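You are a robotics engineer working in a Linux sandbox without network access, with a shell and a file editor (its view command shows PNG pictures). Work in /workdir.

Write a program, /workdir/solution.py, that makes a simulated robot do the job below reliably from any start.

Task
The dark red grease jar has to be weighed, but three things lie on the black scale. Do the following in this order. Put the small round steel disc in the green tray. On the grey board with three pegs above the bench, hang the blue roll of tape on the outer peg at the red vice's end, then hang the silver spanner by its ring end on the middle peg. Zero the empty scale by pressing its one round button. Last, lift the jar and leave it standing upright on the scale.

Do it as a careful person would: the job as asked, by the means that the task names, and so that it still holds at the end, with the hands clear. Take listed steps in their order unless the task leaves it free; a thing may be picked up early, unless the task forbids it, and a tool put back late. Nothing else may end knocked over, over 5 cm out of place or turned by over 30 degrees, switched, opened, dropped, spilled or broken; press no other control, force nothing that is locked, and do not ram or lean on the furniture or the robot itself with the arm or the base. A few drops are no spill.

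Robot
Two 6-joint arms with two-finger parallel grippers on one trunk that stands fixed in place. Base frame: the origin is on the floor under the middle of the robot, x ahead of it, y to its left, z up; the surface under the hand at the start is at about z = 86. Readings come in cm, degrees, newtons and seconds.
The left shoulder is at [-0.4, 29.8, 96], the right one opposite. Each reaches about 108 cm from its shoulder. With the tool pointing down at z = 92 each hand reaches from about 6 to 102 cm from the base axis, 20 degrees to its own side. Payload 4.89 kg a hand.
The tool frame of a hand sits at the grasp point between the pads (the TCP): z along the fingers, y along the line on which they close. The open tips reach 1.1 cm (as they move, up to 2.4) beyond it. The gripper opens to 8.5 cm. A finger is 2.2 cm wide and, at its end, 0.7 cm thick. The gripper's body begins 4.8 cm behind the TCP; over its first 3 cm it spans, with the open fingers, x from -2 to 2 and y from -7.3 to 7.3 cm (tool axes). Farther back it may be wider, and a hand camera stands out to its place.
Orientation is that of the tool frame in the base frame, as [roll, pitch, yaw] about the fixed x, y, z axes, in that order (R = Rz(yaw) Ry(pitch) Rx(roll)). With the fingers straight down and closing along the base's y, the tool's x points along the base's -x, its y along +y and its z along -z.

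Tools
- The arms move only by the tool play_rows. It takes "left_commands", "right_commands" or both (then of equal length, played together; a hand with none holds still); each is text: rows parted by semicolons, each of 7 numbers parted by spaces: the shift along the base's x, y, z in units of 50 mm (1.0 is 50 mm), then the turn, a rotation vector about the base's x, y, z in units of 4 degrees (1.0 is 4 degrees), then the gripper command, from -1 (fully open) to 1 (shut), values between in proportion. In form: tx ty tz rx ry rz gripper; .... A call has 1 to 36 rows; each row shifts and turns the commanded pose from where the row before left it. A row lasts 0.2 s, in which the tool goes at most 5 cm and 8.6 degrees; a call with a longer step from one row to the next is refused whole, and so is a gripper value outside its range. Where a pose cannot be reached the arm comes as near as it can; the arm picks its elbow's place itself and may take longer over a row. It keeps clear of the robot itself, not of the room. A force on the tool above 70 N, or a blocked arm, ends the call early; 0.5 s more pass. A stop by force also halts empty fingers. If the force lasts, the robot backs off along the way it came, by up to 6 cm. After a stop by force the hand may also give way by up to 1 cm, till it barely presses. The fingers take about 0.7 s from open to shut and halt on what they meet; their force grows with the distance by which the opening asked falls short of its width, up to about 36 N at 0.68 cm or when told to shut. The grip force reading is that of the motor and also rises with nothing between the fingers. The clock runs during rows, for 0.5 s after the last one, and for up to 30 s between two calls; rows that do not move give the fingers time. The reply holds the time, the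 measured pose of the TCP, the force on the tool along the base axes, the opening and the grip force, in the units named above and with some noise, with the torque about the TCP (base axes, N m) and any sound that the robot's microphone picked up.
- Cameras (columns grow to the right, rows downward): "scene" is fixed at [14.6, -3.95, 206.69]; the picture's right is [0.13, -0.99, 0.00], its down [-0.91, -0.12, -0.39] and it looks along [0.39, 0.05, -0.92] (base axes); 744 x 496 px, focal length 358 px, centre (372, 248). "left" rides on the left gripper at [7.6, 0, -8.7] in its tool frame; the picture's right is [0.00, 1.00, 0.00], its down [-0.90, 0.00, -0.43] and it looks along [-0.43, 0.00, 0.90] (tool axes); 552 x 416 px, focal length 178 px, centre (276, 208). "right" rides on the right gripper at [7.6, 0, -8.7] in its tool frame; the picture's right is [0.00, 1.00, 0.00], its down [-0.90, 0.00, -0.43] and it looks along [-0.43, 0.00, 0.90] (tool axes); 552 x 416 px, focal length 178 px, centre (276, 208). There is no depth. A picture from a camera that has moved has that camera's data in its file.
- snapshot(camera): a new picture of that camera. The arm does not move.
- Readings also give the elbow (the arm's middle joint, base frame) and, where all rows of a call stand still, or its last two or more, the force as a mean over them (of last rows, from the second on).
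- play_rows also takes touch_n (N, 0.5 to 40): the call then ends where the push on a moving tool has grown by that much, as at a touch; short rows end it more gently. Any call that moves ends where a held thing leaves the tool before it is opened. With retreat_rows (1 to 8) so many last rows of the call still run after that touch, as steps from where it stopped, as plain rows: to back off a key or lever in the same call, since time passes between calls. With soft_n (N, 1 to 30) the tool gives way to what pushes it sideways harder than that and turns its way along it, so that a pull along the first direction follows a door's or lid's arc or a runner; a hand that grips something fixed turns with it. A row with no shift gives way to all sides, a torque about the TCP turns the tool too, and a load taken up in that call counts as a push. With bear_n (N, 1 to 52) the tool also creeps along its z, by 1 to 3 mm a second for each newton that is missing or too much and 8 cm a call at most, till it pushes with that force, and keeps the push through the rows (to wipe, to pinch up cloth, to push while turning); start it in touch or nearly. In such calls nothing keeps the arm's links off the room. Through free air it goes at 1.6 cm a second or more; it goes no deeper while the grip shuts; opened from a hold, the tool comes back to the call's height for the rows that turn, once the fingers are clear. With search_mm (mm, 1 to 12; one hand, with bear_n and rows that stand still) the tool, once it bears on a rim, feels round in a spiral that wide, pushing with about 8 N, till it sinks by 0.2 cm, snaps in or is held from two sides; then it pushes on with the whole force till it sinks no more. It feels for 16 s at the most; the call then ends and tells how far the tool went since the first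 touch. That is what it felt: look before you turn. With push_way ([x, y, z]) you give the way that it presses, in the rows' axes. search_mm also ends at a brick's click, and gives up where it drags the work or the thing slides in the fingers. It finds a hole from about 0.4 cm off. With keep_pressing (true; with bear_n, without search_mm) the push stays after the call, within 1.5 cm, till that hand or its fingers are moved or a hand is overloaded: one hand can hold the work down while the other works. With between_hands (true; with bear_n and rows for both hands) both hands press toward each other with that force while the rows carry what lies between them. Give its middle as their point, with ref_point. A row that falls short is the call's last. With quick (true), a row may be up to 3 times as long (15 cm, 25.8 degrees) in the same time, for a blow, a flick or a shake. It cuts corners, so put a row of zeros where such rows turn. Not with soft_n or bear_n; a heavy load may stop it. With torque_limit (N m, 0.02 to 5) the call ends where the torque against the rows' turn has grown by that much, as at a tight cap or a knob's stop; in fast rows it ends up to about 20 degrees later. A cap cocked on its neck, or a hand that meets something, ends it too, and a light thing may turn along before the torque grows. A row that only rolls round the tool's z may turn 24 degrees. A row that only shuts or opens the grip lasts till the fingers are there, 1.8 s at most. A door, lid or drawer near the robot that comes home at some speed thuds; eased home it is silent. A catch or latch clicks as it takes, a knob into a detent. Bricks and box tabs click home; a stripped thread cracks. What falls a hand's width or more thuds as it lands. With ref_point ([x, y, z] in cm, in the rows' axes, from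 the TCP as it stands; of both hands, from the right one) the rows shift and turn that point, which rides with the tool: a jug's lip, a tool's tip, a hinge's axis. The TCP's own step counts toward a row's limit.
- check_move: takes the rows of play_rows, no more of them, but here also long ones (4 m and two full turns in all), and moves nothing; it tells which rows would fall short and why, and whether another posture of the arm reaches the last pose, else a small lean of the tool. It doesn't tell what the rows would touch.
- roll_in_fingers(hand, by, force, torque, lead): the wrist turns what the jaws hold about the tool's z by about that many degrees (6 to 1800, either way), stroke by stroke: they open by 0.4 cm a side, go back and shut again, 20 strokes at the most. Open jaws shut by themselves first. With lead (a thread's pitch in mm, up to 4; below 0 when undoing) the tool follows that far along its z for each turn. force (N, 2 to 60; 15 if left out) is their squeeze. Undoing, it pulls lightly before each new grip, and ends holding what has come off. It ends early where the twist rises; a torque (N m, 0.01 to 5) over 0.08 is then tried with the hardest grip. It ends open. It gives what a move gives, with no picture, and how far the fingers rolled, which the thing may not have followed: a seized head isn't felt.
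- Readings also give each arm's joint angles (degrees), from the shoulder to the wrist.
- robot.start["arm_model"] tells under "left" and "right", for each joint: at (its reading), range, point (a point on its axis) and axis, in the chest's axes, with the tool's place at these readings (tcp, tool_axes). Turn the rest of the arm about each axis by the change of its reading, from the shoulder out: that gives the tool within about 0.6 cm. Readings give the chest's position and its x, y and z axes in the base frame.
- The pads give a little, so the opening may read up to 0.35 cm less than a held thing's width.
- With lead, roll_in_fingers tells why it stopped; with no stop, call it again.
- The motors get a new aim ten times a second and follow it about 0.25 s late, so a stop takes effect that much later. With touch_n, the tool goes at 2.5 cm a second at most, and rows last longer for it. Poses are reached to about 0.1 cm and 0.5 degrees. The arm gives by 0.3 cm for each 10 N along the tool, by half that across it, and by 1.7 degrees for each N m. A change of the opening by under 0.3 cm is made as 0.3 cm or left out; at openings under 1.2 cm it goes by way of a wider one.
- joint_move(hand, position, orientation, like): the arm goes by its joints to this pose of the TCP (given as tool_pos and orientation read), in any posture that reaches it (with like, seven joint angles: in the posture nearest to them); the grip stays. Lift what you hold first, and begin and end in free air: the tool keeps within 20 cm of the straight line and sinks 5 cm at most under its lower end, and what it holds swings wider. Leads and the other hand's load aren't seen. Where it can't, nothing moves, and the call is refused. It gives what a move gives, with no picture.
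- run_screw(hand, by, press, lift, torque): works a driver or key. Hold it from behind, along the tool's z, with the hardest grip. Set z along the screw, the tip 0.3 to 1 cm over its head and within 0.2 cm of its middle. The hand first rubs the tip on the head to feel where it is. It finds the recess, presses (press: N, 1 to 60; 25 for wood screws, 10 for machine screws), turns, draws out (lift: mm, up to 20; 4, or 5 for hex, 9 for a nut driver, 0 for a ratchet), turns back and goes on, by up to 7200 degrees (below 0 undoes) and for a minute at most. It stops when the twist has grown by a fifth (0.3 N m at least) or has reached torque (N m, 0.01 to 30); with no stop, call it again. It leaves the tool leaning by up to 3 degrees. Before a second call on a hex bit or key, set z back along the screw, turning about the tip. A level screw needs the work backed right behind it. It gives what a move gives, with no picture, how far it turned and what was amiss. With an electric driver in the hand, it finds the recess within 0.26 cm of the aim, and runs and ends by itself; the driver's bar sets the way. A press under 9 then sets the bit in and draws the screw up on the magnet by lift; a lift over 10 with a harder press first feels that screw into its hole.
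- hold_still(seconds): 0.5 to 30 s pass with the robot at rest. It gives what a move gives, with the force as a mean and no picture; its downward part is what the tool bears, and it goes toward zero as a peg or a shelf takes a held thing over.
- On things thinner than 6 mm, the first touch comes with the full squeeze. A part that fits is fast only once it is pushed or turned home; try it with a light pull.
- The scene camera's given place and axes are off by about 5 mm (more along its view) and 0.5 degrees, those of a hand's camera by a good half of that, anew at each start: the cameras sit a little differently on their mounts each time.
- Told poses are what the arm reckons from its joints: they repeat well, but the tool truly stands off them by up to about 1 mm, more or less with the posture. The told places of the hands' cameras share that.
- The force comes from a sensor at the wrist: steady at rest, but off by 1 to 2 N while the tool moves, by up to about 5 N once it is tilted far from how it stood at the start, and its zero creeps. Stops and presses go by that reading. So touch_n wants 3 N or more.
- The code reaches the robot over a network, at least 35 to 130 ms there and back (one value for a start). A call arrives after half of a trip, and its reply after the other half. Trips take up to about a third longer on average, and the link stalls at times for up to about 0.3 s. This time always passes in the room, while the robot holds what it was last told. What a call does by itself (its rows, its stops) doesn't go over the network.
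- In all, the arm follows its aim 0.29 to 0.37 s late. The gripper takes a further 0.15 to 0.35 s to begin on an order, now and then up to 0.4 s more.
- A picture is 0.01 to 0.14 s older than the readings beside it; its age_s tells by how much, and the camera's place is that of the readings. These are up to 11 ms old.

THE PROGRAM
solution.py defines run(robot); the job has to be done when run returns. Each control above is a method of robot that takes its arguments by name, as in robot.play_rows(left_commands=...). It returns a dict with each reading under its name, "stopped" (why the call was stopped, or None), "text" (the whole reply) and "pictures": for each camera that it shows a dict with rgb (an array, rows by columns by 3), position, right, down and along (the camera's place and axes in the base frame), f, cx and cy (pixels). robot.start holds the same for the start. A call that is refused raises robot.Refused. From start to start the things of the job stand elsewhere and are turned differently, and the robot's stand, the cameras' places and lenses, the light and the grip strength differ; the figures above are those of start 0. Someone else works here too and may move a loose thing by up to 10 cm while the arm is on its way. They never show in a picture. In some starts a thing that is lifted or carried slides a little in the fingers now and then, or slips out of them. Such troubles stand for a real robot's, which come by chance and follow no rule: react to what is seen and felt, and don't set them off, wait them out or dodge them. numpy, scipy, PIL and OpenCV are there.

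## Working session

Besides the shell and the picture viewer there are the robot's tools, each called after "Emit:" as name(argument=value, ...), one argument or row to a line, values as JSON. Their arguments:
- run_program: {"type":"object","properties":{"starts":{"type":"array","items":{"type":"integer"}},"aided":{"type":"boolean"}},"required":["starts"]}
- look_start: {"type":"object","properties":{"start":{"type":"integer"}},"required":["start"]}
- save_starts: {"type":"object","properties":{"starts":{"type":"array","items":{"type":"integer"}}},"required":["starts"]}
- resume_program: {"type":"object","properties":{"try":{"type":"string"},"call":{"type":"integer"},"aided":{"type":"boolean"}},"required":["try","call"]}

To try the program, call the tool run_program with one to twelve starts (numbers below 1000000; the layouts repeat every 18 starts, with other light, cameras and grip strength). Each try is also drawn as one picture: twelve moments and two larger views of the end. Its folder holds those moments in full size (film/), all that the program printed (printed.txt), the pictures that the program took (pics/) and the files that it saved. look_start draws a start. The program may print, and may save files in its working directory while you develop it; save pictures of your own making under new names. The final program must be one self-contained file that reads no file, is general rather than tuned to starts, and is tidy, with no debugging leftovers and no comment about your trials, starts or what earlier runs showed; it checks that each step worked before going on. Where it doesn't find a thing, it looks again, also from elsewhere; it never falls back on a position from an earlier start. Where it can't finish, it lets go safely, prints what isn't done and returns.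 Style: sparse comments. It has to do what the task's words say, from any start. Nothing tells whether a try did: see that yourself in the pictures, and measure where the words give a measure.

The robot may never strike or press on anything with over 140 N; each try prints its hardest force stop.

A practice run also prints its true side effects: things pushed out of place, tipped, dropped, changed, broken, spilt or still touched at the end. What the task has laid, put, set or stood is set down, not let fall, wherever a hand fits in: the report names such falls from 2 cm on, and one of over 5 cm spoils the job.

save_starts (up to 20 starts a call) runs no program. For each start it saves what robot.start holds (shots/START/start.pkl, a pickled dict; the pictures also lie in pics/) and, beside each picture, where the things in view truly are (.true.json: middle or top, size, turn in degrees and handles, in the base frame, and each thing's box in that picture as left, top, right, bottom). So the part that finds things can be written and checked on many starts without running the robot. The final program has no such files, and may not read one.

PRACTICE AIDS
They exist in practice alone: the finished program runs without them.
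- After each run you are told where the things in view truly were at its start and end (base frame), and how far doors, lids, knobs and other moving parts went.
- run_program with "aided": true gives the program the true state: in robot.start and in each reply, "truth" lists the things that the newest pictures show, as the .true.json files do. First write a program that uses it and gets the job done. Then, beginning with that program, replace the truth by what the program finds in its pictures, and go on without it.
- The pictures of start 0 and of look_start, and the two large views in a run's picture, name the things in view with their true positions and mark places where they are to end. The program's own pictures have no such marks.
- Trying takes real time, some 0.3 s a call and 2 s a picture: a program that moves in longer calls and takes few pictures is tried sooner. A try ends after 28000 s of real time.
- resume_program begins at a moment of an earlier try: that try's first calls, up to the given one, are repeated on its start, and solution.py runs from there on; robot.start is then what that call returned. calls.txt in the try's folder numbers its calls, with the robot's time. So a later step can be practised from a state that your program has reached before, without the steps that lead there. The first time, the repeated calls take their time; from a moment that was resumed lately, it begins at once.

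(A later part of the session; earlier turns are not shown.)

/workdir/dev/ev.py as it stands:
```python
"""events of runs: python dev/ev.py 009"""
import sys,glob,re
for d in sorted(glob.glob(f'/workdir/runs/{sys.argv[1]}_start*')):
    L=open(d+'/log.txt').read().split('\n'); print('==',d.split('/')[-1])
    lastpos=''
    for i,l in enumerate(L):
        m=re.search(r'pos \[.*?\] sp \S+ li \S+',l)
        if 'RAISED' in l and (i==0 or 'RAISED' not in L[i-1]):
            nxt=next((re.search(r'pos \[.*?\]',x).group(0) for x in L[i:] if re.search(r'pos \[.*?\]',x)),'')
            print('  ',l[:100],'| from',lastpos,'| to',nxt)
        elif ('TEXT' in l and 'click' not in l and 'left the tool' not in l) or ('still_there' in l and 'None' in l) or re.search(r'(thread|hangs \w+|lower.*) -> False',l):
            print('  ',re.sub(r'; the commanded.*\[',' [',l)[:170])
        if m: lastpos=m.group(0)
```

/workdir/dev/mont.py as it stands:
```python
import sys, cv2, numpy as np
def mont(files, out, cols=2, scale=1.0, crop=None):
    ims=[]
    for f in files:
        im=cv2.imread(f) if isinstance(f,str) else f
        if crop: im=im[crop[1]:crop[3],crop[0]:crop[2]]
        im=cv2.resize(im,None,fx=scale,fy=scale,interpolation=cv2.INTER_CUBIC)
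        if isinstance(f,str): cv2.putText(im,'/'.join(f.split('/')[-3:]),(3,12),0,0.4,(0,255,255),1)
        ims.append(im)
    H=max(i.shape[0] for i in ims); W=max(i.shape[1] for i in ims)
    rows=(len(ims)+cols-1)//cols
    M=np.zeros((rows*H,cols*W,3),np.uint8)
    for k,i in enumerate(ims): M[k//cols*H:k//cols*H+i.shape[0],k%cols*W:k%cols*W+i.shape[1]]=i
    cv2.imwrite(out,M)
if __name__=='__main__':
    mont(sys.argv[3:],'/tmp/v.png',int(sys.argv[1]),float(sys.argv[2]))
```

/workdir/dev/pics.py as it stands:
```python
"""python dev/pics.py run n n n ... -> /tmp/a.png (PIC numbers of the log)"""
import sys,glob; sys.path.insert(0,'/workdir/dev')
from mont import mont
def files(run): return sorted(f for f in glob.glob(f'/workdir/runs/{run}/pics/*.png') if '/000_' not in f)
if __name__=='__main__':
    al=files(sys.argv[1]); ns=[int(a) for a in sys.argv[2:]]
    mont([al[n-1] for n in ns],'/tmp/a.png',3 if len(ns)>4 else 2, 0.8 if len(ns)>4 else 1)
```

Emit:
run_program(
  starts=[37,39,40,41,42,43,44,45,46,47,48,50],
  aided=true,
)

```text
start 37: the program ran to its end; ended at 289 s after 180 calls; force stops 1, the hardest at 70 N; side effects: none; picture: runs/015_start37/film.png
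truly, at the start (base frame, cm): steel setting disc middle [39.5, -7.2, 88.3], turned 180.0 degrees; green pass tray middle [64.6, -18.9, 87.5], turned 165.0 degrees; insulating tape middle [41.3, -0.5, 88.7], turned -90.0 degrees; right peg top [98.0, -12.0, 132.3], turned -90.0 degrees; spanner middle [51.3, -3.0, 88.2], turned -79.0 degrees; middle peg top [98.0, 4.0, 132.3], turned -90.0 degrees; parts scale tare button middle [34.4, -10.0, 87.9], slid to -0.0 (shut 0.0, open 0.2); grease jar middle [44.5, 17.6, 93.5], turned 152.0 degrees; parts scale pan top [44.8, -4.5, 87.8], turned -90.0 degrees
truly, at the end (base frame, cm): steel setting disc middle [64.1, -18.5, 86.9], turned 110.0 degrees; green pass tray middle [64.6, -18.9, 87.5], turned 165.0 degrees; insulating tape middle [97.6, -12.0, 130.6], turned 90.0 degrees; right peg top [98.0, -12.0, 132.3], turned -90.0 degrees; spanner middle [96.2, 3.8, 124.1], turned -124.0 degrees; middle peg top [98.0, 4.0, 132.3], turned -90.0 degrees; parts scale tare button middle [34.4, -10.0, 87.9], slid to -0.0 (shut 0.0, open 0.2); grease jar middle [44.6, -6.1, 95.3], turned 153.0 degrees; parts scale pan top [44.8, -4.5, 87.8], turned -90.0 degrees
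truly, parts that move: parts scale tare button slides from 0 (shut) to 2 (open) mm: -0 at the start, -0 to 1.6 on the way, -0 at the end; gauge plunger slides from 0 (shut) to 40 (open) mm: -0 at the start, -0 to -0 on the way, -0 at the end; hand valve lever turns from -20 (shut) to 20 (open) degrees: -20 at the start, -20 to -20 on the way, -20 at the end; throttle knob turns from -90 (shut) to 90 (open) degrees: 90 at the start, 90 to 90 on the way, 90 at the end; test cylinder rod slides from 0 (shut) to 60 (open) mm: 0 at the start, 0 to 0 on the way, 0 at the end; vice jaw slides from 0 (shut) to 80 (open) mm: -0 at the start, -0 to -0 on the way, -0 at the end; vice screw bar turns from 0 (shut) to 200 (open) degrees: -0 at the start, -0 to -0 on the way, -0 at the end
Done.
sim 289 s, cpu 10 s

start 39: the program ran to its end; ended at 396 s after 254 calls; force stops 0; side effects: none; picture: runs/015_start39/film.png
truly, at the start (base frame, cm): steel setting disc middle [38.0, -9.7, 88.3], turned 10.0 degrees; green pass tray middle [73.1, -18.9, 87.5], turned 77.0 degrees; insulating tape middle [32.4, -0.9, 88.7], turned 85.0 degrees; right peg top [93.0, -12.0, 132.3], turned -90.0 degrees; spanner middle [44.3, -4.5, 88.2], turned -90.0 degrees; middle peg top [93.0, 4.0, 132.3], turned -90.0 degrees; parts scale tare button middle [29.4, -10.0, 87.9], slid to -0.0 (shut 0.0, open 0.2); grease jar middle [35.6, 17.8, 93.5], turned 76.0 degrees; parts scale pan top [39.8, -4.5, 87.8], turned -90.0 degrees
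truly, at the end (base frame, cm): steel setting disc middle [73.4, -18.9, 86.9], turned -39.0 degrees; green pass tray middle [73.1, -18.9, 87.5], turned 77.0 degrees; insulating tape middle [92.5, -12.0, 130.6], turned -90.0 degrees; right peg top [93.0, -12.0, 132.3], turned -90.0 degrees; spanner middle [91.6, 4.0, 124.1], turned 157.0 degrees; middle peg top [93.0, 4.0, 132.3], turned -90.0 degrees; parts scale tare button middle [29.4, -10.0, 87.9], slid to -0.0 (shut 0.0, open 0.2); grease jar middle [39.5, -4.4, 95.3], turned 78.0 degrees; parts scale pan top [39.8, -4.5, 87.8], turned -90.0 degrees
truly, parts that move: parts scale tare button slides from 0 (shut) to 2 (open) mm: -0 at the start, -0 to 1.9 on the way, -0 at the end; gauge plunger slides from 0 (shut) to 40 (open) mm: -0 at the start, -0 to -0 on the way, -0 at the end; hand valve lever turns from -20 (shut) to 20 (open) degrees: -20 at the start, -20 to -20 on the way, -20 at the end; throttle knob turns from -90 (shut) to 90 (open) degrees: 90 at the start, 90 to 90 on the way, 90 at the end; test cylinder rod slides from 0 (shut) to 60 (open) mm: 0 at the start, 0 to 0 on the way, 0 at the end; vice jaw slides from 0 (shut) to 80 (open) mm: -0 at the start, -0 to -0 on the way, -0 at the end; vice screw bar turns from 0 (shut) to 200 (open) degrees: -0 at the start, -0 to -0 on the way, -0 at the end
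Trying again: the spanner slipped out of the fingers.
Trying again: the jar slipped out of the fingers.
Trying again: the jar has moved.
Trying again: the jar slipped out of the fingers.
Done.
sim 396 s, cpu 14 s

start 40: the program ran to its end; ended at 296 s after 196 calls; force stops 1, the hardest at 101 N; side effects: none; picture: runs/015_start40/film.png
truly, at the start (base frame, cm): steel setting disc middle [38.5, -13.5, 88.3], turned -2.0 degrees; green pass tray middle [83.3, -20.1, 87.5], turned -103.0 degrees; insulating tape middle [38.2, -4.3, 88.7], turned -8.0 degrees; right peg top [93.0, -12.0, 132.3], turned -90.0 degrees; spanner middle [48.0, -10.0, 88.2], turned -90.0 degrees; middle peg top [93.0, 4.0, 132.3], turned -90.0 degrees; parts scale tare button middle [33.1, -15.5, 87.9], slid to -0.0 (shut 0.0, open 0.2); grease jar middle [37.9, 7.5, 93.5], turned 0.0 degrees; parts scale pan top [43.5, -10.0, 87.8], turned -90.0 degrees
truly, at the end (base frame, cm): steel setting disc middle [83.2, -20.0, 86.9], turned -9.0 degrees; green pass tray middle [83.3, -20.1, 87.5], turned -103.0 degrees; insulating tape middle [92.3, -12.0, 130.6], turned -92.0 degrees; right peg top [93.0, -12.0, 132.3], turned -90.0 degrees; spanner middle [91.3, 4.0, 124.1], turned -173.0 degrees; middle peg top [93.0, 4.0, 132.3], turned -90.0 degrees; parts scale tare button middle [33.1, -15.5, 87.9], slid to -0.0 (shut 0.0, open 0.2); grease jar middle [43.4, -9.8, 95.3], turned 0.0 degrees; parts scale pan top [43.5, -10.0, 87.8], turned -90.0 degrees
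truly, parts that move: parts scale tare button slides from 0 (shut) to 2 (open) mm: -0 at the start, -0 to 1.8 on the way, -0 at the end; gauge plunger slides from 0 (shut) to 40 (open) mm: -0 at the start, -0 to -0 on the way, -0 at the end; hand valve lever turns from -20 (shut) to 20 (open) degrees: -20 at the start, -20 to -20 on the way, -20 at the end; throttle knob turns from -90 (shut) to 90 (open) degrees: 90 at the start, 90 to 90 on the way, 90 at the end; test cylinder rod slides from 0 (shut) to 60 (open) mm: 0 at the start, 0 to 0 on the way, 0 at the end; red air valve lever turns from 90 (shut) to 0 (open) degrees: 0 at the start, 0 to 0 on the way, 0 at the end; vice jaw slides from 0 (shut) to 80 (open) mm: -0 at the start, -0 to -0 on the way, -0 at the end; vice screw bar turns from 0 (shut) to 200 (open) degrees: -0 at the start, -0 to -0 on the way, -0 at the end
Trying again: the disc has moved.
Done.
sim 296 s, cpu 11 s

start 41: the program ran to its end; ended at 136 s after 98 calls; force stops 0; side effects: grease jar was dragged, not carried; picture: runs/015_start41/film.png
truly, at the start (base frame, cm): steel setting disc middle [30.7, -19.4, 88.3], turned -22.0 degrees; green pass tray middle [62.8, -17.0, 87.5], turned -108.0 degrees; insulating tape middle [29.3, -10.7, 88.7], turned 95.0 degrees; right peg top [98.0, -17.0, 132.3], turned -90.0 degrees; spanner middle [42.6, -13.5, 88.2], turned 75.0 degrees; middle peg top [98.0, -1.0, 132.3], turned -90.0 degrees; parts scale tare button middle [26.7, -20.5, 87.9], slid to -0.0 (shut 0.0, open 0.2); grease jar middle [52.5, 5.5, 93.5], turned -28.0 degrees; parts scale pan top [37.1, -15.0, 87.8], turned -90.0 degrees
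truly, at the end (base frame, cm): steel setting disc middle [30.7, -19.4, 88.3], turned -22.0 degrees; green pass tray middle [62.8, -17.0, 87.5], turned -108.0 degrees; insulating tape middle [29.3, -10.7, 88.7], turned 95.0 degrees; right peg top [98.0, -17.0, 132.3], turned -90.0 degrees; spanner middle [42.6, -13.5, 88.2], turned 75.0 degrees; middle peg top [98.0, -1.0, 132.3], turned -90.0 degrees; parts scale tare button middle [26.7, -20.5, 87.9], slid to -0.0 (shut 0.0, open 0.2); grease jar middle [47.1, 6.6, 93.5], turned -28.0 degrees; parts scale pan top [37.1, -15.0, 87.8], turned -90.0 degrees
truly, parts that move: parts scale tare button slides from 0 (shut) to 2 (open) mm: -0 at the start, -0 to -0 on the way, -0 at the end; gauge plunger slides from 0 (shut) to 40 (open) mm: -0 at the start, -0 to -0 on the way, -0 at the end; hand valve lever turns from -20 (shut) to 20 (open) degrees: -20 at the start, -20 to -20 on the way, -20 at the end; throttle knob turns from -90 (shut) to 90 (open) degrees: 90 at the start, 90 to 90 on the way, 90 at the end; test cylinder rod slides from 0 (shut) to 60 (open) mm: 0 at the start, 0 to 0 on the way, 0 at the end; red air valve lever turns from 90 (shut) to 0 (open) degrees: 0 at the start, 0 to 0 on the way, 0 at the end; vice jaw slides from 0 (shut) to 80 (open) mm: -0 at the start, -0 to -0 on the way, -0 at the end; vice screw bar turns from 0 (shut) to 200 (open) degrees: -0 at the start, -0 to -0 on the way, -0 at the end
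Giving up: the disc was not found. Not done: put the disc in the tray; hang the tape on the outer peg; hang the spanner on the middle peg; zero the scale; stand the jar on the scale.
sim 136 s, cpu 5 s

start 42: the program ran to its end; ended at 354 s after 233 calls; force stops 0; side effects: none; picture: runs/015_start42/film.png
truly, at the start (base frame, cm): steel setting disc middle [32.6, -16.1, 88.3], turned 34.0 degrees; green pass tray middle [63.6, -13.5, 87.5], turned -8.0 degrees; insulating tape middle [30.9, -8.6, 88.7], turned -19.0 degrees; right peg top [93.0, -12.0, 132.3], turned -90.0 degrees; spanner middle [38.9, -10.0, 88.2], turned -90.0 degrees; middle peg top [93.0, 4.0, 132.3], turned -90.0 degrees; parts scale tare button middle [24.0, -15.5, 87.9], slid to -0.0 (shut 0.0, open 0.2); grease jar middle [53.6, 7.7, 93.5], turned 0.0 degrees; parts scale pan top [34.4, -10.0, 87.8], turned -90.0 degrees
truly, at the end (base frame, cm): steel setting disc middle [63.6, -13.9, 86.9], turned -21.0 degrees; green pass tray middle [63.6, -13.5, 87.5], turned -8.0 degrees; insulating tape middle [92.4, -12.1, 130.6], turned 91.0 degrees; right peg top [93.0, -12.0, 132.3], turned -90.0 degrees; spanner middle [91.2, 4.1, 124.1], turned 154.0 degrees; middle peg top [93.0, 4.0, 132.3], turned -90.0 degrees; parts scale tare button middle [24.0, -15.5, 87.9], slid to -0.0 (shut 0.0, open 0.2); grease jar middle [34.3, -10.3, 95.3], turned 0.0 degrees; parts scale pan top [34.4, -10.0, 87.8], turned -90.0 degrees
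truly, parts that move: parts scale tare button slides from 0 (shut) to 2 (open) mm: -0 at the start, -0 to 1.4 on the way, -0 at the end; gauge plunger slides from 0 (shut) to 40 (open) mm: -0 at the start, -0 to -0 on the way, -0 at the end; hand valve lever turns from -20 (shut) to 20 (open) degrees: -20 at the start, -20 to -20 on the way, -20 at the end; throttle knob turns from -90 (shut) to 90 (open) degrees: 90 at the start, 90 to 90 on the way, 90 at the end; test cylinder rod slides from 0 (shut) to 60 (open) mm: 0 at the start, 0 to 0 on the way, 0 at the end; red air valve lever turns from 90 (shut) to 0 (open) degrees: 0 at the start, 0 to 0 on the way, 0 at the end; vice jaw slides from 0 (shut) to 80 (open) mm: -0 at the start, -0 to -0 on the way, -0 at the end; vice screw bar turns from 0 (shut) to 200 (open) degrees: -0 at the start, -0 to -0 on the way, -0 at the end
Trying again: the tape has moved.
Trying again: the spanner slipped out of the fingers.
Trying again: the jar slipped out of the fingers.
Done.
sim 354 s, cpu 13 s

start 43: the program ran to its end; ended at 284 s after 181 calls; force stops 0; side effects: none; picture: runs/015_start43/film.png
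truly, at the start (base frame, cm): steel setting disc middle [31.4, -17.8, 88.3], turned -159.0 degrees; green pass tray middle [57.4, -17.4, 87.5], turned 133.0 degrees; insulating tape middle [30.6, -11.0, 88.7], turned -90.0 degrees; right peg top [93.0, -17.0, 132.3], turned -90.0 degrees; spanner middle [39.1, -16.5, 88.2], turned 103.0 degrees; middle peg top [93.0, -1.0, 132.3], turned -90.0 degrees; parts scale tare button middle [23.7, -20.5, 87.9], slid to -0.0 (shut 0.0, open 0.2); grease jar middle [37.0, 1.0, 93.5], turned 82.0 degrees; parts scale pan top [34.1, -15.0, 87.8], turned -90.0 degrees
truly, at the end (base frame, cm): steel setting disc middle [57.4, -17.7, 86.9], turned -79.0 degrees; green pass tray middle [57.4, -17.4, 87.5], turned 133.0 degrees; insulating tape middle [92.4, -17.0, 130.6], turned 90.0 degrees; right peg top [93.0, -17.0, 132.3], turned -90.0 degrees; spanner middle [91.7, -1.2, 124.1], turned -127.0 degrees; middle peg top [93.0, -1.0, 132.3], turned -90.0 degrees; parts scale tare button middle [23.7, -20.5, 87.9], slid to -0.0 (shut 0.0, open 0.2); grease jar middle [34.0, -15.0, 95.3], turned 83.0 degrees; parts scale pan top [34.1, -15.0, 87.8], turned -90.0 degrees
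truly, parts that move: parts scale tare button slides from 0 (shut) to 2 (open) mm: -0 at the start, -0 to 1.8 on the way, -0 at the end; gauge plunger slides from 0 (shut) to 40 (open) mm: -0 at the start, -0 to -0 on the way, -0 at the end; hand valve lever turns from -20 (shut) to 20 (open) degrees: -20 at the start, -20 to -20 on the way, -20 at the end; throttle knob turns from -90 (shut) to 90 (open) degrees: 90 at the start, 90 to 90 on the way, 90 at the end; test cylinder rod slides from 0 (shut) to 60 (open) mm: 0 at the start, 0 to 0 on the way, 0 at the end; vice jaw slides from 0 (shut) to 80 (open) mm: -0 at the start, -0 to -0 on the way, -0 at the end; vice screw bar turns from 0 (shut) to 200 (open) degrees: -0 at the start, -0 to -0 on the way, -0 at the end
Done.
sim 284 s, cpu 11 s

start 44: the program ran to its end; ended at 404 s after 285 calls; force stops 0; side effects: none; picture: runs/015_start44/film.png
truly, at the start (base frame, cm): steel setting disc middle [54.9, -14.1, 88.3], turned -12.0 degrees; green pass tray middle [92.5, -11.8, 87.5], turned -110.0 degrees; insulating tape middle [52.5, -4.3, 88.7], turned -16.0 degrees; right peg top [98.0, -12.0, 132.3], turned -90.0 degrees; spanner middle [64.1, -10.0, 88.2], turned -90.0 degrees; middle peg top [98.0, 4.0, 132.3], turned -90.0 degrees; parts scale tare button middle [49.2, -15.5, 87.9], slid to -0.0 (shut 0.0, open 0.2); grease jar middle [51.1, 15.2, 93.5], turned -14.0 degrees; parts scale pan top [59.6, -10.0, 87.8], turned -90.0 degrees
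truly, at the end (base frame, cm): steel setting disc middle [92.1, -11.9, 86.9], turned -15.0 degrees; green pass tray middle [92.5, -11.8, 87.5], turned -110.0 degrees; insulating tape middle [97.4, -12.1, 130.6], turned 92.0 degrees; right peg top [98.0, -12.0, 132.3], turned -90.0 degrees; spanner middle [96.3, 3.8, 124.1], turned -126.0 degrees; middle peg top [98.0, 4.0, 132.3], turned -90.0 degrees; parts scale tare button middle [49.2, -15.5, 87.9], slid to -0.0 (shut 0.0, open 0.2); grease jar middle [59.5, -9.9, 95.3], turned -35.0 degrees; parts scale pan top [59.6, -10.0, 87.8], turned -90.0 degrees
truly, parts that move: parts scale tare button slides from 0 (shut) to 2 (open) mm: -0 at the start, -0 to 1.8 on the way, -0 at the end; gauge plunger slides from 0 (shut) to 40 (open) mm: -0 at the start, -0 to -0 on the way, -0 at the end; hand valve lever turns from -20 (shut) to 20 (open) degrees: -20 at the start, -20 to -20 on the way, -20 at the end; throttle knob turns from -90 (shut) to 90 (open) degrees: 90 at the start, 90 to 90 on the way, 90 at the end; test cylinder rod slides from 0 (shut) to 60 (open) mm: 0 at the start, 0 to 0 on the way, 0 at the end; vice jaw slides from 0 (shut) to 80 (open) mm: -0 at the start, -0 to -0 on the way, -0 at the end; vice screw bar turns from 0 (shut) to 200 (open) degrees: -0 at the start, -0 to -0 on the way, -0 at the end
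Trying again: the disc slipped out of the fingers.
Trying again: the disc has moved.
Trying again: the jar slipped out of the fingers.
Trying again: the hand met something over the jar.
Trying again: the hand met something over the jar.
Trying again: the fingers missed the jar.
Trying again: the fingers missed the jar.
Done.
sim 404 s, cpu 15 s

start 45: the program ran to its end; ended at 288 s after 185 calls; force stops 0; side effects: none; picture: runs/015_start45/film.png
truly, at the start (base frame, cm): steel setting disc middle [42.1, -19.3, 88.3], turned 91.0 degrees; green pass tray middle [73.9, -20.2, 87.5], turned -125.0 degrees; insulating tape middle [37.6, -10.1, 88.7], turned -23.0 degrees; right peg top [98.0, -12.0, 132.3], turned -90.0 degrees; spanner middle [49.3, -13.7, 88.2], turned -90.0 degrees; middle peg top [98.0, 4.0, 132.3], turned -90.0 degrees; parts scale tare button middle [34.4, -19.2, 87.9], slid to -0.0 (shut 0.0, open 0.2); grease jar middle [34.5, 3.4, 93.5], turned -153.0 degrees; parts scale pan top [44.8, -13.7, 87.8], turned -90.0 degrees
truly, at the end (base frame, cm): steel setting disc middle [73.9, -20.0, 86.9], turned 20.0 degrees; green pass tray middle [73.9, -20.2, 87.5], turned -125.0 degrees; insulating tape middle [97.6, -12.1, 130.6], turned 91.0 degrees; right peg top [98.0, -12.0, 132.3], turned -90.0 degrees; spanner middle [96.5, 3.8, 124.1], turned -130.0 degrees; middle peg top [98.0, 4.0, 132.3], turned -90.0 degrees; parts scale tare button middle [34.4, -19.2, 87.9], slid to -0.0 (shut 0.0, open 0.2); grease jar middle [44.4, -13.7, 95.3], turned -153.0 degrees; parts scale pan top [44.8, -13.7, 87.8], turned -90.0 degrees
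truly, parts that move: parts scale tare button slides from 0 (shut) to 2 (open) mm: -0 at the start, -0 to 1.6 on the way, -0 at the end; gauge plunger slides from 0 (shut) to 40 (open) mm: -0 at the start, -0 to -0 on the way, -0 at the end; hand valve lever turns from -20 (shut) to 20 (open) degrees: -20 at the start, -20 to -20 on the way, -20 at the end; throttle knob turns from -90 (shut) to 90 (open) degrees: 90 at the start, 90 to 90 on the way, 90 at the end; test cylinder rod slides from 0 (shut) to 60 (open) mm: 0 at the start, 0 to 0 on the way, 0 at the end; vice jaw slides from 0 (shut) to 80 (open) mm: -0 at the start, -0 to -0 on the way, -0 at the end; vice screw bar turns from 0 (shut) to 200 (open) degrees: -0 at the start, -0 to -0 on the way, -0 at the end
Done.
sim 288 s, cpu 10 s

start 46: the program ran to its end; ended at 297 s after 185 calls; force stops 0; side effects: none; picture: runs/015_start46/film.png
truly, at the start (base frame, cm): steel setting disc middle [41.1, -14.8, 88.3], turned 57.0 degrees; green pass tray middle [86.4, -20.6, 87.5], turned 0.0 degrees; insulating tape middle [42.7, -6.8, 88.7], turned -60.0 degrees; right peg top [98.0, -12.0, 132.3], turned -90.0 degrees; spanner middle [53.4, -10.0, 88.2], turned -90.0 degrees; middle peg top [98.0, 4.0, 132.3], turned -90.0 degrees; grease jar middle [45.2, 32.9, 93.5], turned -68.0 degrees; parts scale pan top [48.9, -10.0, 87.8], turned -90.0 degrees
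truly, at the end (base frame, cm): steel setting disc middle [86.5, -20.8, 86.9], turned 51.0 degrees; green pass tray middle [86.4, -20.6, 87.5], turned 0.0 degrees; insulating tape middle [97.6, -12.0, 130.6], turned 89.0 degrees; right peg top [98.0, -12.0, 132.3], turned -90.0 degrees; spanner middle [96.6, 4.1, 124.1], turned 151.0 degrees; middle peg top [98.0, 4.0, 132.3], turned -90.0 degrees; parts scale tare button middle [38.5, -15.5, 87.9], slid to -0.0 (shut 0.0, open 0.2); grease jar middle [48.1, -9.7, 95.3], turned -68.0 degrees
truly, parts that move: gauge plunger slides from 0 (shut) to 40 (open) mm: -0 at the start, -0 to -0 on the way, -0 at the end; hand valve lever turns from -20 (shut) to 20 (open) degrees: -20 at the start, -20 to -20 on the way, -20 at the end; throttle knob turns from -90 (shut) to 90 (open) degrees: 90 at the start, 90 to 90 on the way, 90 at the end; test cylinder rod slides from 0 (shut) to 60 (open) mm: 0 at the start, 0 to 0 on the way, 0 at the end; vice jaw slides from 0 (shut) to 80 (open) mm: -0 at the start, -0 to -0 on the way, -0 at the end; vice screw bar turns from 0 (shut) to 200 (open) degrees: -0 at the start, -0 to -0 on the way, -0 at the end; parts scale tare button slides from 0 (shut) to 2 (open) mm: -0 at the start, -0 to 1.8 on the way, -0 at the end
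Done.
sim 297 s, cpu 10 s

start 47: the program ran to its end; ended at 300 s after 187 calls; force stops 0; side effects: none; picture: runs/015_start47/film.png
truly, at the start (base frame, cm): steel setting disc middle [45.4, -13.4, 88.3], turned -73.0 degrees; green pass tray middle [84.2, -8.7, 87.5], turned 12.0 degrees; insulating tape middle [46.4, -4.0, 88.7], turned -7.0 degrees; right peg top [93.0, -12.0, 132.3], turned -90.0 degrees; spanner middle [57.8, -10.0, 88.2], turned -90.0 degrees; middle peg top [93.0, 4.0, 132.3], turned -90.0 degrees; parts scale tare button middle [42.9, -15.5, 87.9], slid to -0.0 (shut 0.0, open 0.2); grease jar middle [37.1, 8.0, 93.5], turned 8.0 degrees; parts scale pan top [53.3, -10.0, 87.8], turned -90.0 degrees
truly, at the end (base frame, cm): steel setting disc middle [83.5, -8.6, 86.9], turned -92.0 degrees; green pass tray middle [84.2, -8.7, 87.5], turned 12.0 degrees; insulating tape middle [92.4, -12.0, 130.6], turned 94.0 degrees; right peg top [93.0, -12.0, 132.3], turned -90.0 degrees; spanner middle [91.4, 3.8, 124.1], turned -128.0 degrees; middle peg top [93.0, 4.0, 132.3], turned -90.0 degrees; parts scale tare button middle [42.9, -15.5, 87.9], slid to -0.0 (shut 0.0, open 0.2); grease jar middle [53.3, -10.1, 95.3], turned 8.0 degrees; parts scale pan top [53.3, -10.0, 87.8], turned -90.0 degrees
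truly, parts that move: parts scale tare button slides from 0 (shut) to 2 (open) mm: -0 at the start, -0 to 1.4 on the way, -0 at the end; gauge plunger slides from 0 (shut) to 40 (open) mm: -0 at the start, -0 to -0 on the way, -0 at the end; hand valve lever turns from -20 (shut) to 20 (open) degrees: -20 at the start, -20 to -20 on the way, -20 at the end; throttle knob turns from -90 (shut) to 90 (open) degrees: 90 at the start, 90 to 90 on the way, 90 at the end; test cylinder rod slides from 0 (shut) to 60 (open) mm: 0 at the start, 0 to 0 on the way, 0 at the end; red air valve lever turns from 90 (shut) to 0 (open) degrees: 0 at the start, 0 to 0 on the way, 0 at the end; vice jaw slides from 0 (shut) to 80 (open) mm: -0 at the start, -0 to -0 on the way, -0 at the end; vice screw bar turns from 0 (shut) to 200 (open) degrees: -0 at the start, -0 to -0 on the way, -0 at the end
Done.
sim 300 s, cpu 11 s

start 48: the program ran to its end; ended at 291 s after 183 calls; force stops 0; side effects: none; picture: runs/015_start48/film.png
truly, at the start (base frame, cm): steel setting disc middle [30.5, -16.8, 88.3], turned -14.0 degrees; green pass tray middle [45.4, -32.9, 87.5], turned -90.0 degrees; insulating tape middle [32.3, -6.2, 88.7], turned -96.0 degrees; right peg top [98.0, -12.0, 132.3], turned -90.0 degrees; spanner middle [45.2, -9.7, 88.2], turned -99.0 degrees; middle peg top [98.0, 4.0, 132.3], turned -90.0 degrees; parts scale tare button middle [27.8, -15.5, 87.9], slid to -0.0 (shut 0.0, open 0.2); grease jar middle [31.8, 18.5, 93.5], turned 86.0 degrees; parts scale pan top [38.2, -10.0, 87.8], turned -90.0 degrees; blue rag middle [59.9, -34.4, 86.3], its own corners [[54.0, -29.5, 86.1], [53.9, -30.0, 86.3], [54.1, -30.1, 86.5],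 [54.4, -29.6, 86.6]], 27% lying open; parts scale middle [36.4, -10.0, 86.9], turned -90.0 degrees; gauge plunger middle [75.0, 1.0, 98.5], slid to -0.0 (shut 0.0, open 4.0)
truly, at the end (base frame, cm): steel setting disc middle [45.0, -32.9, 86.9], turned -55.0 degrees; green pass tray middle [45.4, -32.9, 87.5], turned -90.0 degrees; insulating tape middle [97.7, -12.0, 130.6], turned 90.0 degrees; right peg top [98.0, -12.0, 132.3], turned -90.0 degrees; spanner middle [96.0, 4.1, 124.1], turned 158.0 degrees; middle peg top [98.0, 4.0, 132.3], turned -90.0 degrees; parts scale tare button middle [27.8, -15.5, 87.9], slid to -0.0 (shut 0.0, open 0.2); grease jar middle [37.9, -9.5, 95.3], turned 86.0 degrees; parts scale pan top [38.2, -10.0, 87.8], turned -90.0 degrees
truly, parts that move: parts scale tare button slides from 0 (shut) to 2 (open) mm: -0 at the start, -0 to 1.7 on the way, -0 at the end; gauge plunger slides from 0 (shut) to 40 (open) mm: -0 at the start, -0 to -0 on the way, -0 at the end; hand valve lever turns from -20 (shut) to 20 (open) degrees: -20 at the start, -20 to -20 on the way, -20 at the end; throttle knob turns from -90 (shut) to 90 (open) degrees: 90 at the start, 90 to 90 on the way, 90 at the end; test cylinder rod slides from 0 (shut) to 60 (open) mm: 0 at the start, 0 to 0 on the way, 0 at the end; vice jaw slides from 0 (shut) to 80 (open) mm: -0 at the start, -0 to -0 on the way, -0 at the end; vice screw bar turns from 0 (shut) to 200 (open) degrees: -0 at the start, -0 to -0 on the way, -0 at the end
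Done.
sim 291 s, cpu 10 s

start 50: the program ran to its end; ended at 311 s after 194 calls; force stops 0; side effects: none; picture: runs/015_start50/film.png
truly, at the start (base frame, cm): steel setting disc middle [49.3, -13.5, 88.3], turned -91.0 degrees; green pass tray middle [91.8, -17.8, 87.5], turned 180.0 degrees; insulating tape middle [48.5, -6.0, 88.7], turned 99.0 degrees; right peg top [98.0, -12.0, 132.3], turned -90.0 degrees; spanner middle [56.6, -11.8, 88.2], turned 98.0 degrees; middle peg top [98.0, 4.0, 132.3], turned -90.0 degrees; parts scale tare button middle [39.9, -15.5, 87.9], slid to -0.0 (shut 0.0, open 0.2); grease jar middle [36.4, 15.2, 93.5], turned 33.0 degrees; parts scale pan top [50.3, -10.0, 87.8], turned -90.0 degrees
truly, at the end (base frame, cm): steel setting disc middle [91.7, -17.8, 86.9], turned -92.0 degrees; green pass tray middle [91.8, -17.8, 87.5], turned 180.0 degrees; insulating tape middle [97.5, -12.1, 130.6], turned -91.0 degrees; right peg top [98.0, -12.0, 132.3], turned -90.0 degrees; spanner middle [96.4, 3.8, 124.1], turned -130.0 degrees; middle peg top [98.0, 4.0, 132.3], turned -90.0 degrees; parts scale tare button middle [39.9, -15.5, 87.9], slid to -0.0 (shut 0.0, open 0.2); grease jar middle [50.0, -10.1, 95.3], turned 29.0 degrees; parts scale pan top [50.3, -10.0, 87.8], turned -90.0 degrees
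truly, parts that move: parts scale tare button slides from 0 (shut) to 2 (open) mm: -0 at the start, -0 to 1.9 on the way, -0 at the end; gauge plunger slides from 0 (shut) to 40 (open) mm: -0 at the start, -0 to -0 on the way, -0 at the end; hand valve lever turns from -20 (shut) to 20 (open) degrees: -20 at the start, -20 to -20 on the way, -20 at the end; throttle knob turns from -90 (shut) to 90 (open) degrees: 90 at the start, 90 to 90 on the way, 90 at the end; test cylinder rod slides from 0 (shut) to 60 (open) mm: 0 at the start, 0 to 0 on the way, 0 at the end; vice jaw slides from 0 (shut) to 80 (open) mm: -0 at the start, -0 to -0 on the way, -0 at the end; vice screw bar turns from 0 (shut) to 200 (open) degrees: -0 at the start, -0 to -0 on the way, -0 at the end
Trying again: the jar slipped out of the fingers.
Done.
sim 311 s, cpu 11 s
```

```bash
cd /workdir && python dev/ev.py 015 | cut -c1-200; echo; for s in 37 40; do grep -n -B3 -A3 -i "TEXT.*force\|TEXT.*70" runs/015_start$s/log.txt | grep -v HELD | cut -c1-260; done; echo; grep -v "^ *[0-9]* *[0-9.]* move" runs/015_start41/log.txt | head -50 | cut -c1-130
```

```text
== 015_start37
   133 212.0 TEXT None ['right hand out of reach, approached as far as the arm can: row 2 (row 2: joint 3 at its end (1 is at the shoulder); short by 0.3 cm and 0.0 degrees)
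== 015_start39
   120 194.9 move RAISED Slip('the spanner slipped out of the fingers') | from pos [44.70 6.23 91.74] sp -89 li 0 | to pos [44.71 6.29 99.87]
   201 325.7 move RAISED Slip('the jar slipped out of the fingers') | from pos [35.53 17.88 101.71] sp -0 li -0 | to pos [35.51 17.90 105.31]
   213 338.3 still_there jar -> None 
   213 338.3 grasp RAISED Setback('the jar has moved') | from pos [35.51 17.96 104.14] sp 0 li 0 | to pos [35.50 17.95 109.16]
   227 356.2 move RAISED Slip('the jar slipped out of the fingers') | from pos [26.90 15.60 101.76] sp 0 li 0 | to pos [26.93 15.58 105.35]
== 015_start40
    36  49.7 still_there disc -> None 
    36  49.7 grasp RAISED Setback('the disc has moved') | from pos [38.80 -13.35 91.81] sp 0 li 0 | to pos [38.78 -13.38 96.83]
== 015_start41
    78 103.6 TEXT None ['right hand out of reach, approached as far as the arm can: row 3 (row 3: joint 3 at its end (1 is at the shoulder); short by 1.1 cm and 0.0 degrees)
    93 127.0 TEXT None ['right hand out of reach, approached as far as the arm can: row 3 (row 3: joint 3 at its end (1 is at the shoulder); short by 0.6 cm and 0.0 degrees)
    94 128.0 TEXT None ['right hand out of reach, approached as far as the arm can: row 1 (row 1: joint 3 at its end (1 is at the shoulder); short by 2.0 cm and 0.0 degrees)
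    96 129.2 TEXT None ['right hand out of reach, approached as far as the arm can: row 1 (row 1: joint 3 at its end (1 is at the shoulder); short by 0.7 cm and 0.0 degrees)
    97 130.2 TEXT None ['right hand out of reach, approached as far as the arm can: row 1 (row 1: joint 3 at its end (1 is at the shoulder); short by 3.1 cm and 1.0 degrees)
== 015_start42
    57  84.5 still_there tape -> None 
    57  84.5 grasp RAISED Setback('the tape has moved') | from pos [31.27 -8.92 95.51] sp 0 li 0 | to pos [31.25 -8.91 100.51]
   125 190.8 move RAISED Slip('the spanner slipped out of the fingers') | from pos [38.71 0.42 88.72] sp -90 li 0 | to pos [38.69 0.39 91.73]
   206 316.6 move RAISED Slip('the jar slipped out of the fingers') | from pos [53.90 7.52 101.67] sp 0 li -0 | to pos [53.90 7.52 105.27]
== 015_start43
== 015_start44
    43  63.1 move RAISED Slip('the disc slipped out of the fingers') | from pos [54.88 -14.14 97.80] sp 0 li 0 | to pos [77.78 -12.84 97.64]
    54  75.4 still_there disc -> None 
    54  75.4 grasp RAISED Setback('the disc has moved') | from pos [73.55 -12.95 90.14] sp 40 li 0 | to pos [73.53 -12.96 95.17]
   204 302.2 move RAISED Slip('the jar slipped out of the fingers') | from pos [51.22 15.26 105.29] sp 0 li -0 | to pos [57.99 -5.40 105.35]
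   219 318.2 grasp RAISED Setback('the hand met something over the jar') | from pos [54.86 4.30 102.09] sp 0 li 0 | to pos [54.79 4.27 107.09]
   231 331.9 grasp RAISED Setback('the hand met something over the jar') | from pos [54.37 4.38 102.02] sp 0 li 0 | to pos [54.40 4.38 107.08]
   245 349.5 grasp RAISED Setback('the fingers missed the jar') | from pos [54.30 4.54 102.66] sp -0 li 0 | to pos [54.26 4.40 106.80]
   259 367.3 grasp RAISED Setback('the fingers missed the jar') | from pos [54.34 5.43 102.44] sp 0 li 0 | to pos [54.22 5.37 106.66]
== 015_start45
   138 214.0 TEXT None ['right hand out of reach, approached as far as the arm can: row 2 (row 2: joint 3 at its end (1 is at the shoulder); short by 0.4 cm and 3.0 degrees)
== 015_start46
   137 215.6 TEXT None ['right hand out of reach, approached as far as the arm can: row 3 (row 3: joint 3 at its end (1 is at the shoulder); short by 0.3 cm and 2.0 degrees)
== 015_start47
== 015_start48
   136 213.3 TEXT None ['right hand out of reach, approached as far as the arm can: row 1 (row 1: joint 3 at its end (1 is at the shoulder); short by 0.4 cm and 0.0 degrees)
== 015_start50
   167 272.7 move RAISED Slip('the jar slipped out of the fingers') | from pos [36.20 15.19 101.76] sp 0 li -0 | to pos [36.24 15.20 105.39]

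274-149 236.3 PIC 37 right
275-149 236.3 match [0.70 (34.69 -10.22) 0.76 87.80]
276-150 239.7 move [34.69 -10.22 88.80] t6 -> False pos [34.64 -10.15 91.23] sp 0 li 0 F [0.8 0.3 0. ] op 0.00
277:151 245.2 TEXT stopped in row 25 (right hand): the force on the tool passed its limit at 70 N (the readings are from after the stop); t ['heard: click', 'stopped in row 25 (right hand): the force on the tool passed its limit at 70 N (the readings are from 
278-151 245.2 move [34.64 -10.15 88.43] t20 -> True pos [34.68 -10.11 90.27] sp 0 li 0 F [0.8 0.7 1.7] op 0.00
279-151 245.2 lower 0.60 2.80 -> True 
280-152 247.1 move [34.68 -10.11 95.27] -> False pos [34.66 -10.14 95.19] sp 0 li 0 F [ 0.1 -0.5  0.9] op 0.00
307-165 246.3 PIC 43 right
308-165 246.3 match [0.78 (33.49 -15.31) -0.00 87.80]
309-166 249.6 move [33.49 -15.31 88.80] t6 -> False pos [33.54 -15.28 91.21] sp 0 li 0 F [ 0.5 -0.8  0. ] op 0.00
310:167 254.6 TEXT stopped in row 22 (right hand): the force on the tool passed its limit at 101 N (the readings are from after the stop);  ['heard: click', 'stopped in row 22 (right hand): the force on the tool passed its limit at 101 N (the readings are from
311-167 254.6 move [33.54 -15.28 88.41] t20 -> True pos [33.46 -15.28 90.27] sp 0 li 0 F [1.7 0.  1.9] op 0.00
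312-167 254.6 lower 0.60 2.80 -> True 
313-168 256.4 move [33.46 -15.28 95.27] -> False pos [33.42 -15.29 95.22] sp 0 li 0 F [-0.1 -0.9 -1. ] op 0.00

  0   0.0 match [0.57 (35.68 -15.48) -179.59 86.00]
  0   0.0 match [0.78 (62.97 -17.65) 71.58 86.00]
  0   0.0 match [0.60 (52.91 5.03) 0 86.00]
  4  10.9 PIC 1 right
  6  13.4 PIC 2 right
  6  13.4 find_pegs -> [0.69 [[94.00 -17.20 132.00] [94.00 -0.80 132.00] [94.00 15.60 132.00]]] 
  9  17.3 PIC 3 right
 12  20.0 PIC 4 right
 12  20.0 peg [0.56 [94.00 -0.74 132.28]]
 12  20.0 peg [0.57 [94.00 -0.73 132.29]]
 12  20.0 measure_peg -> [94.00 -0.73 132.29] 
 15  22.6 PIC 5 right
 18  25.3 PIC 6 right
 18  25.3 peg [0.58 [94.06 -16.72 132.28]]
 18  25.3 peg [0.58 [94.04 -16.72 132.28]]
 18  25.3 measure_peg -> [94.04 -16.72 132.28] 
 21  29.1 PIC 7 right
 23  31.9 PIC 8 right
 23  31.9 note scale [0.57 (35.68 -15.48) -179.59 86.00] -> None 
 23  31.9 note tray [0.78 (62.97 -17.65) 71.58 86.00] -> None 
 23  31.9 note jar [0.60 (52.91 5.03) 0 86.00] -> None 
 26  40.9 PIC 9 right
 26  40.9 spot scale -> [0.71 (35.72 -15.28) 0.19 86.00] 
 26  40.9 note scale [0.71 (35.72 -15.28) 0.19 86.00] -> None 
 29  43.8 PIC 10 right
 29  43.8 spot disc -> [0.70 (31.30 -19.55) 0 87.80] 
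 31  45.2 PIC 11 right
 31  45.2 spot disc -> [0.69 (31.22 -19.64) 0 87.80] 
 32  45.2 PIC 12 scene
 32  45.2 match [0.51 (88.54 33.26) 0 86.00]
 33  45.2 PIC 13 scene
 33  45.2 match [0.53 (79.55 24.05) 0 87.80]
 35  47.3 PIC 14 right
 35  47.3 spot disc -> [0.50 (45.00 -6.44) 0 86.00] 
 37  49.2 PIC 15 right
 37  49.2 spot disc -> [0.82 (31.08 -19.40) 0 87.80] 
 39  50.8 PIC 16 right
 39  50.8 spot disc -> [0.71 (31.18 -19.64) 0 87.80] 
 41  52.8 PIC 17 right
 41  52.8 spot disc -> [0.45 (43.47 -22.60) 0 87.80] 
 43  54.6 PIC 18 right
 43  54.6 spot disc -> [0.83 (31.12 -19.93) 0 87.80] 
 45  56.4 PIC 19 right
 45  56.4 spot disc -> [0.72 (31.19 -19.65) 0 87.80] 
 47  59.1 PIC 20 right
 47  59.1 spot disc -> [0.32 (60.43 -20.34) 0 86.00] 
 49  61.5 PIC 21 right
 49  61.5 spot disc -> [0.52 (44.95 -7.09) 0 86.00] 
 51  63.2 PIC 22 right
 51  63.2 spot disc -> [0.28 (22.26 -3.17) 0 86.00] 
```

```bash
cd /workdir && python dev/pics.py 015_start41 10 15 16 18; grep -E "^(14[89]|15[01]) " runs/015_start37/calls.txt | cut -c1-400; sed -n 1,3p runs/015_start40/calls.txt | cut -c1-200; grep -h -A1 "t20 ->" runs/01[2345]_*/log.txt | grep t20 | cut -c1-130
```

```text
148 236.3 s play_rows
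149 236.4 s snapshot
150 239.7 s play_rows
151 245.2 s play_rows
1 1.7 s play_rows
2 4.3 s play_rows
3 10.4 s play_rows
147 234.6 move [43.05 -15.46 88.44] t20 -> True pos [43.06 -15.49 90.31] sp 0 li 0 F [-0.5  0.1  2.3] op 0.00
143 226.3 move [36.94 -20.47 88.36] t20 -> True pos [37.00 -20.47 90.32] sp 0 li 0 F [0.6 0.  3.2] op 0.00
139 227.7 move [39.79 -15.36 88.40] t20 -> True pos [39.79 -15.34 90.26] sp 0 li 0 F [0.2 0.4 2.6] op 0.00
143 227.3 move [39.10 -15.33 88.38] t20 -> True pos [39.07 -15.34 90.26] sp 0 li 0 F [-0.3 -0.3  2.5] op 0.00
143 231.4 move [29.60 -16.93 88.34] t20 -> True pos [29.61 -16.91 90.31] sp 0 li 0 F [ 0.1 -0.2  3.1] op 0.00
140 225.1 move [25.81 -15.27 88.33] t20 -> True pos [25.84 -15.25 90.31] sp 0 li 0 F [-0.3 -0.6  3.7] op 0.00
161 248.6 move [23.82 -20.29 88.36] t20 -> True pos [23.85 -20.34 90.33] sp 0 li 0 F [-0.2 -0.8  3.9] op 0.00
167 256.4 move [49.33 -15.53 88.37] t20 -> True pos [49.35 -15.52 90.29] sp 0 li 0 F [ 0.4 -0.1  2.9] op 0.00
154 241.8 move [29.54 -15.52 88.34] t20 -> True pos [29.53 -15.54 90.31] sp 0 li 0 F [-0.3 -0.1  3.9] op 0.00
154 242.4 move [21.87 -15.34 88.36] t20 -> True pos [21.86 -15.37 90.29] sp 0 li 0 F [-1.5  0.8  2.8] op 0.00
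154 238.9 move [49.23 -15.41 88.38] t20 -> True pos [49.26 -15.41 90.27] sp 0 li 0 F [-0.8 -0.3  3.3] op 0.00
170 267.2 move [38.45 -15.45 88.39] t20 -> True pos [38.41 -15.44 90.27] sp 0 li 0 F [0.3 0.4 3.3] op 0.00
154 236.8 move [28.08 -15.53 88.39] t20 -> True pos [28.10 -15.52 90.25] sp 0 li 0 F [-0.8  1.3  3. ] op 0.00
152 242.4 move [29.45 -15.53 88.35] t20 -> True pos [29.44 -15.53 90.31] sp 0 li 0 F [-0.5 -0.2  3.6] op 0.00
151 245.2 move [34.64 -10.15 88.43] t20 -> True pos [34.68 -10.11 90.27] sp 0 li 0 F [0.8 0.7 1.7] op 0.00
184 300.1 move [29.52 -9.83 88.35] t20 -> True pos [29.50 -9.81 90.22] sp 0 li 0 F [-0.2 -0.2  3.4] op 0.00
167 254.6 move [33.54 -15.28 88.41] t20 -> True pos [33.46 -15.28 90.27] sp 0 li 0 F [1.7 0.  1.9] op 0.00
189 291.5 move [24.21 -15.75 88.42] t20 -> True pos [24.24 -15.68 90.31] sp 0 li 0 F [-0.5 -0.3  3.4] op 0.00
152 239.3 move [23.70 -20.41 88.44] t20 -> True pos [23.73 -20.34 90.25] sp 0 li 0 F [2.  0.7 2.4] op 0.00
184 274.6 move [49.24 -15.45 88.42] t20 -> True pos [49.30 -15.45 90.20] sp 0 li 0 F [-0.4  0.   2.8] op 0.00
156 245.9 move [34.58 -19.25 88.31] t20 -> True pos [34.57 -19.24 90.28] sp 0 li 0 F [0.  0.4 2.7] op 0.00
154 247.3 move [38.45 -15.64 88.38] t20 -> True pos [38.47 -15.62 90.27] sp 0 li 0 F [-0.1  0.   2.2] op 0.00
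158 254.8 move [42.99 -15.59 88.39] t20 -> True pos [43.01 -15.56 90.28] sp 0 li 0 F [-0.7  0.3  2.3] op 0.00
154 246.5 move [27.88 -15.39 88.37] t20 -> True pos [27.89 -15.41 90.27] sp 0 li 0 F [-0.5 -0.4  2.6] op 0.00
150 247.1 move [39.74 -15.55 88.42] t20 -> True pos [39.79 -15.52 90.25] sp 0 li 0 F [0.3 0.1 2.1] op 0.00
```

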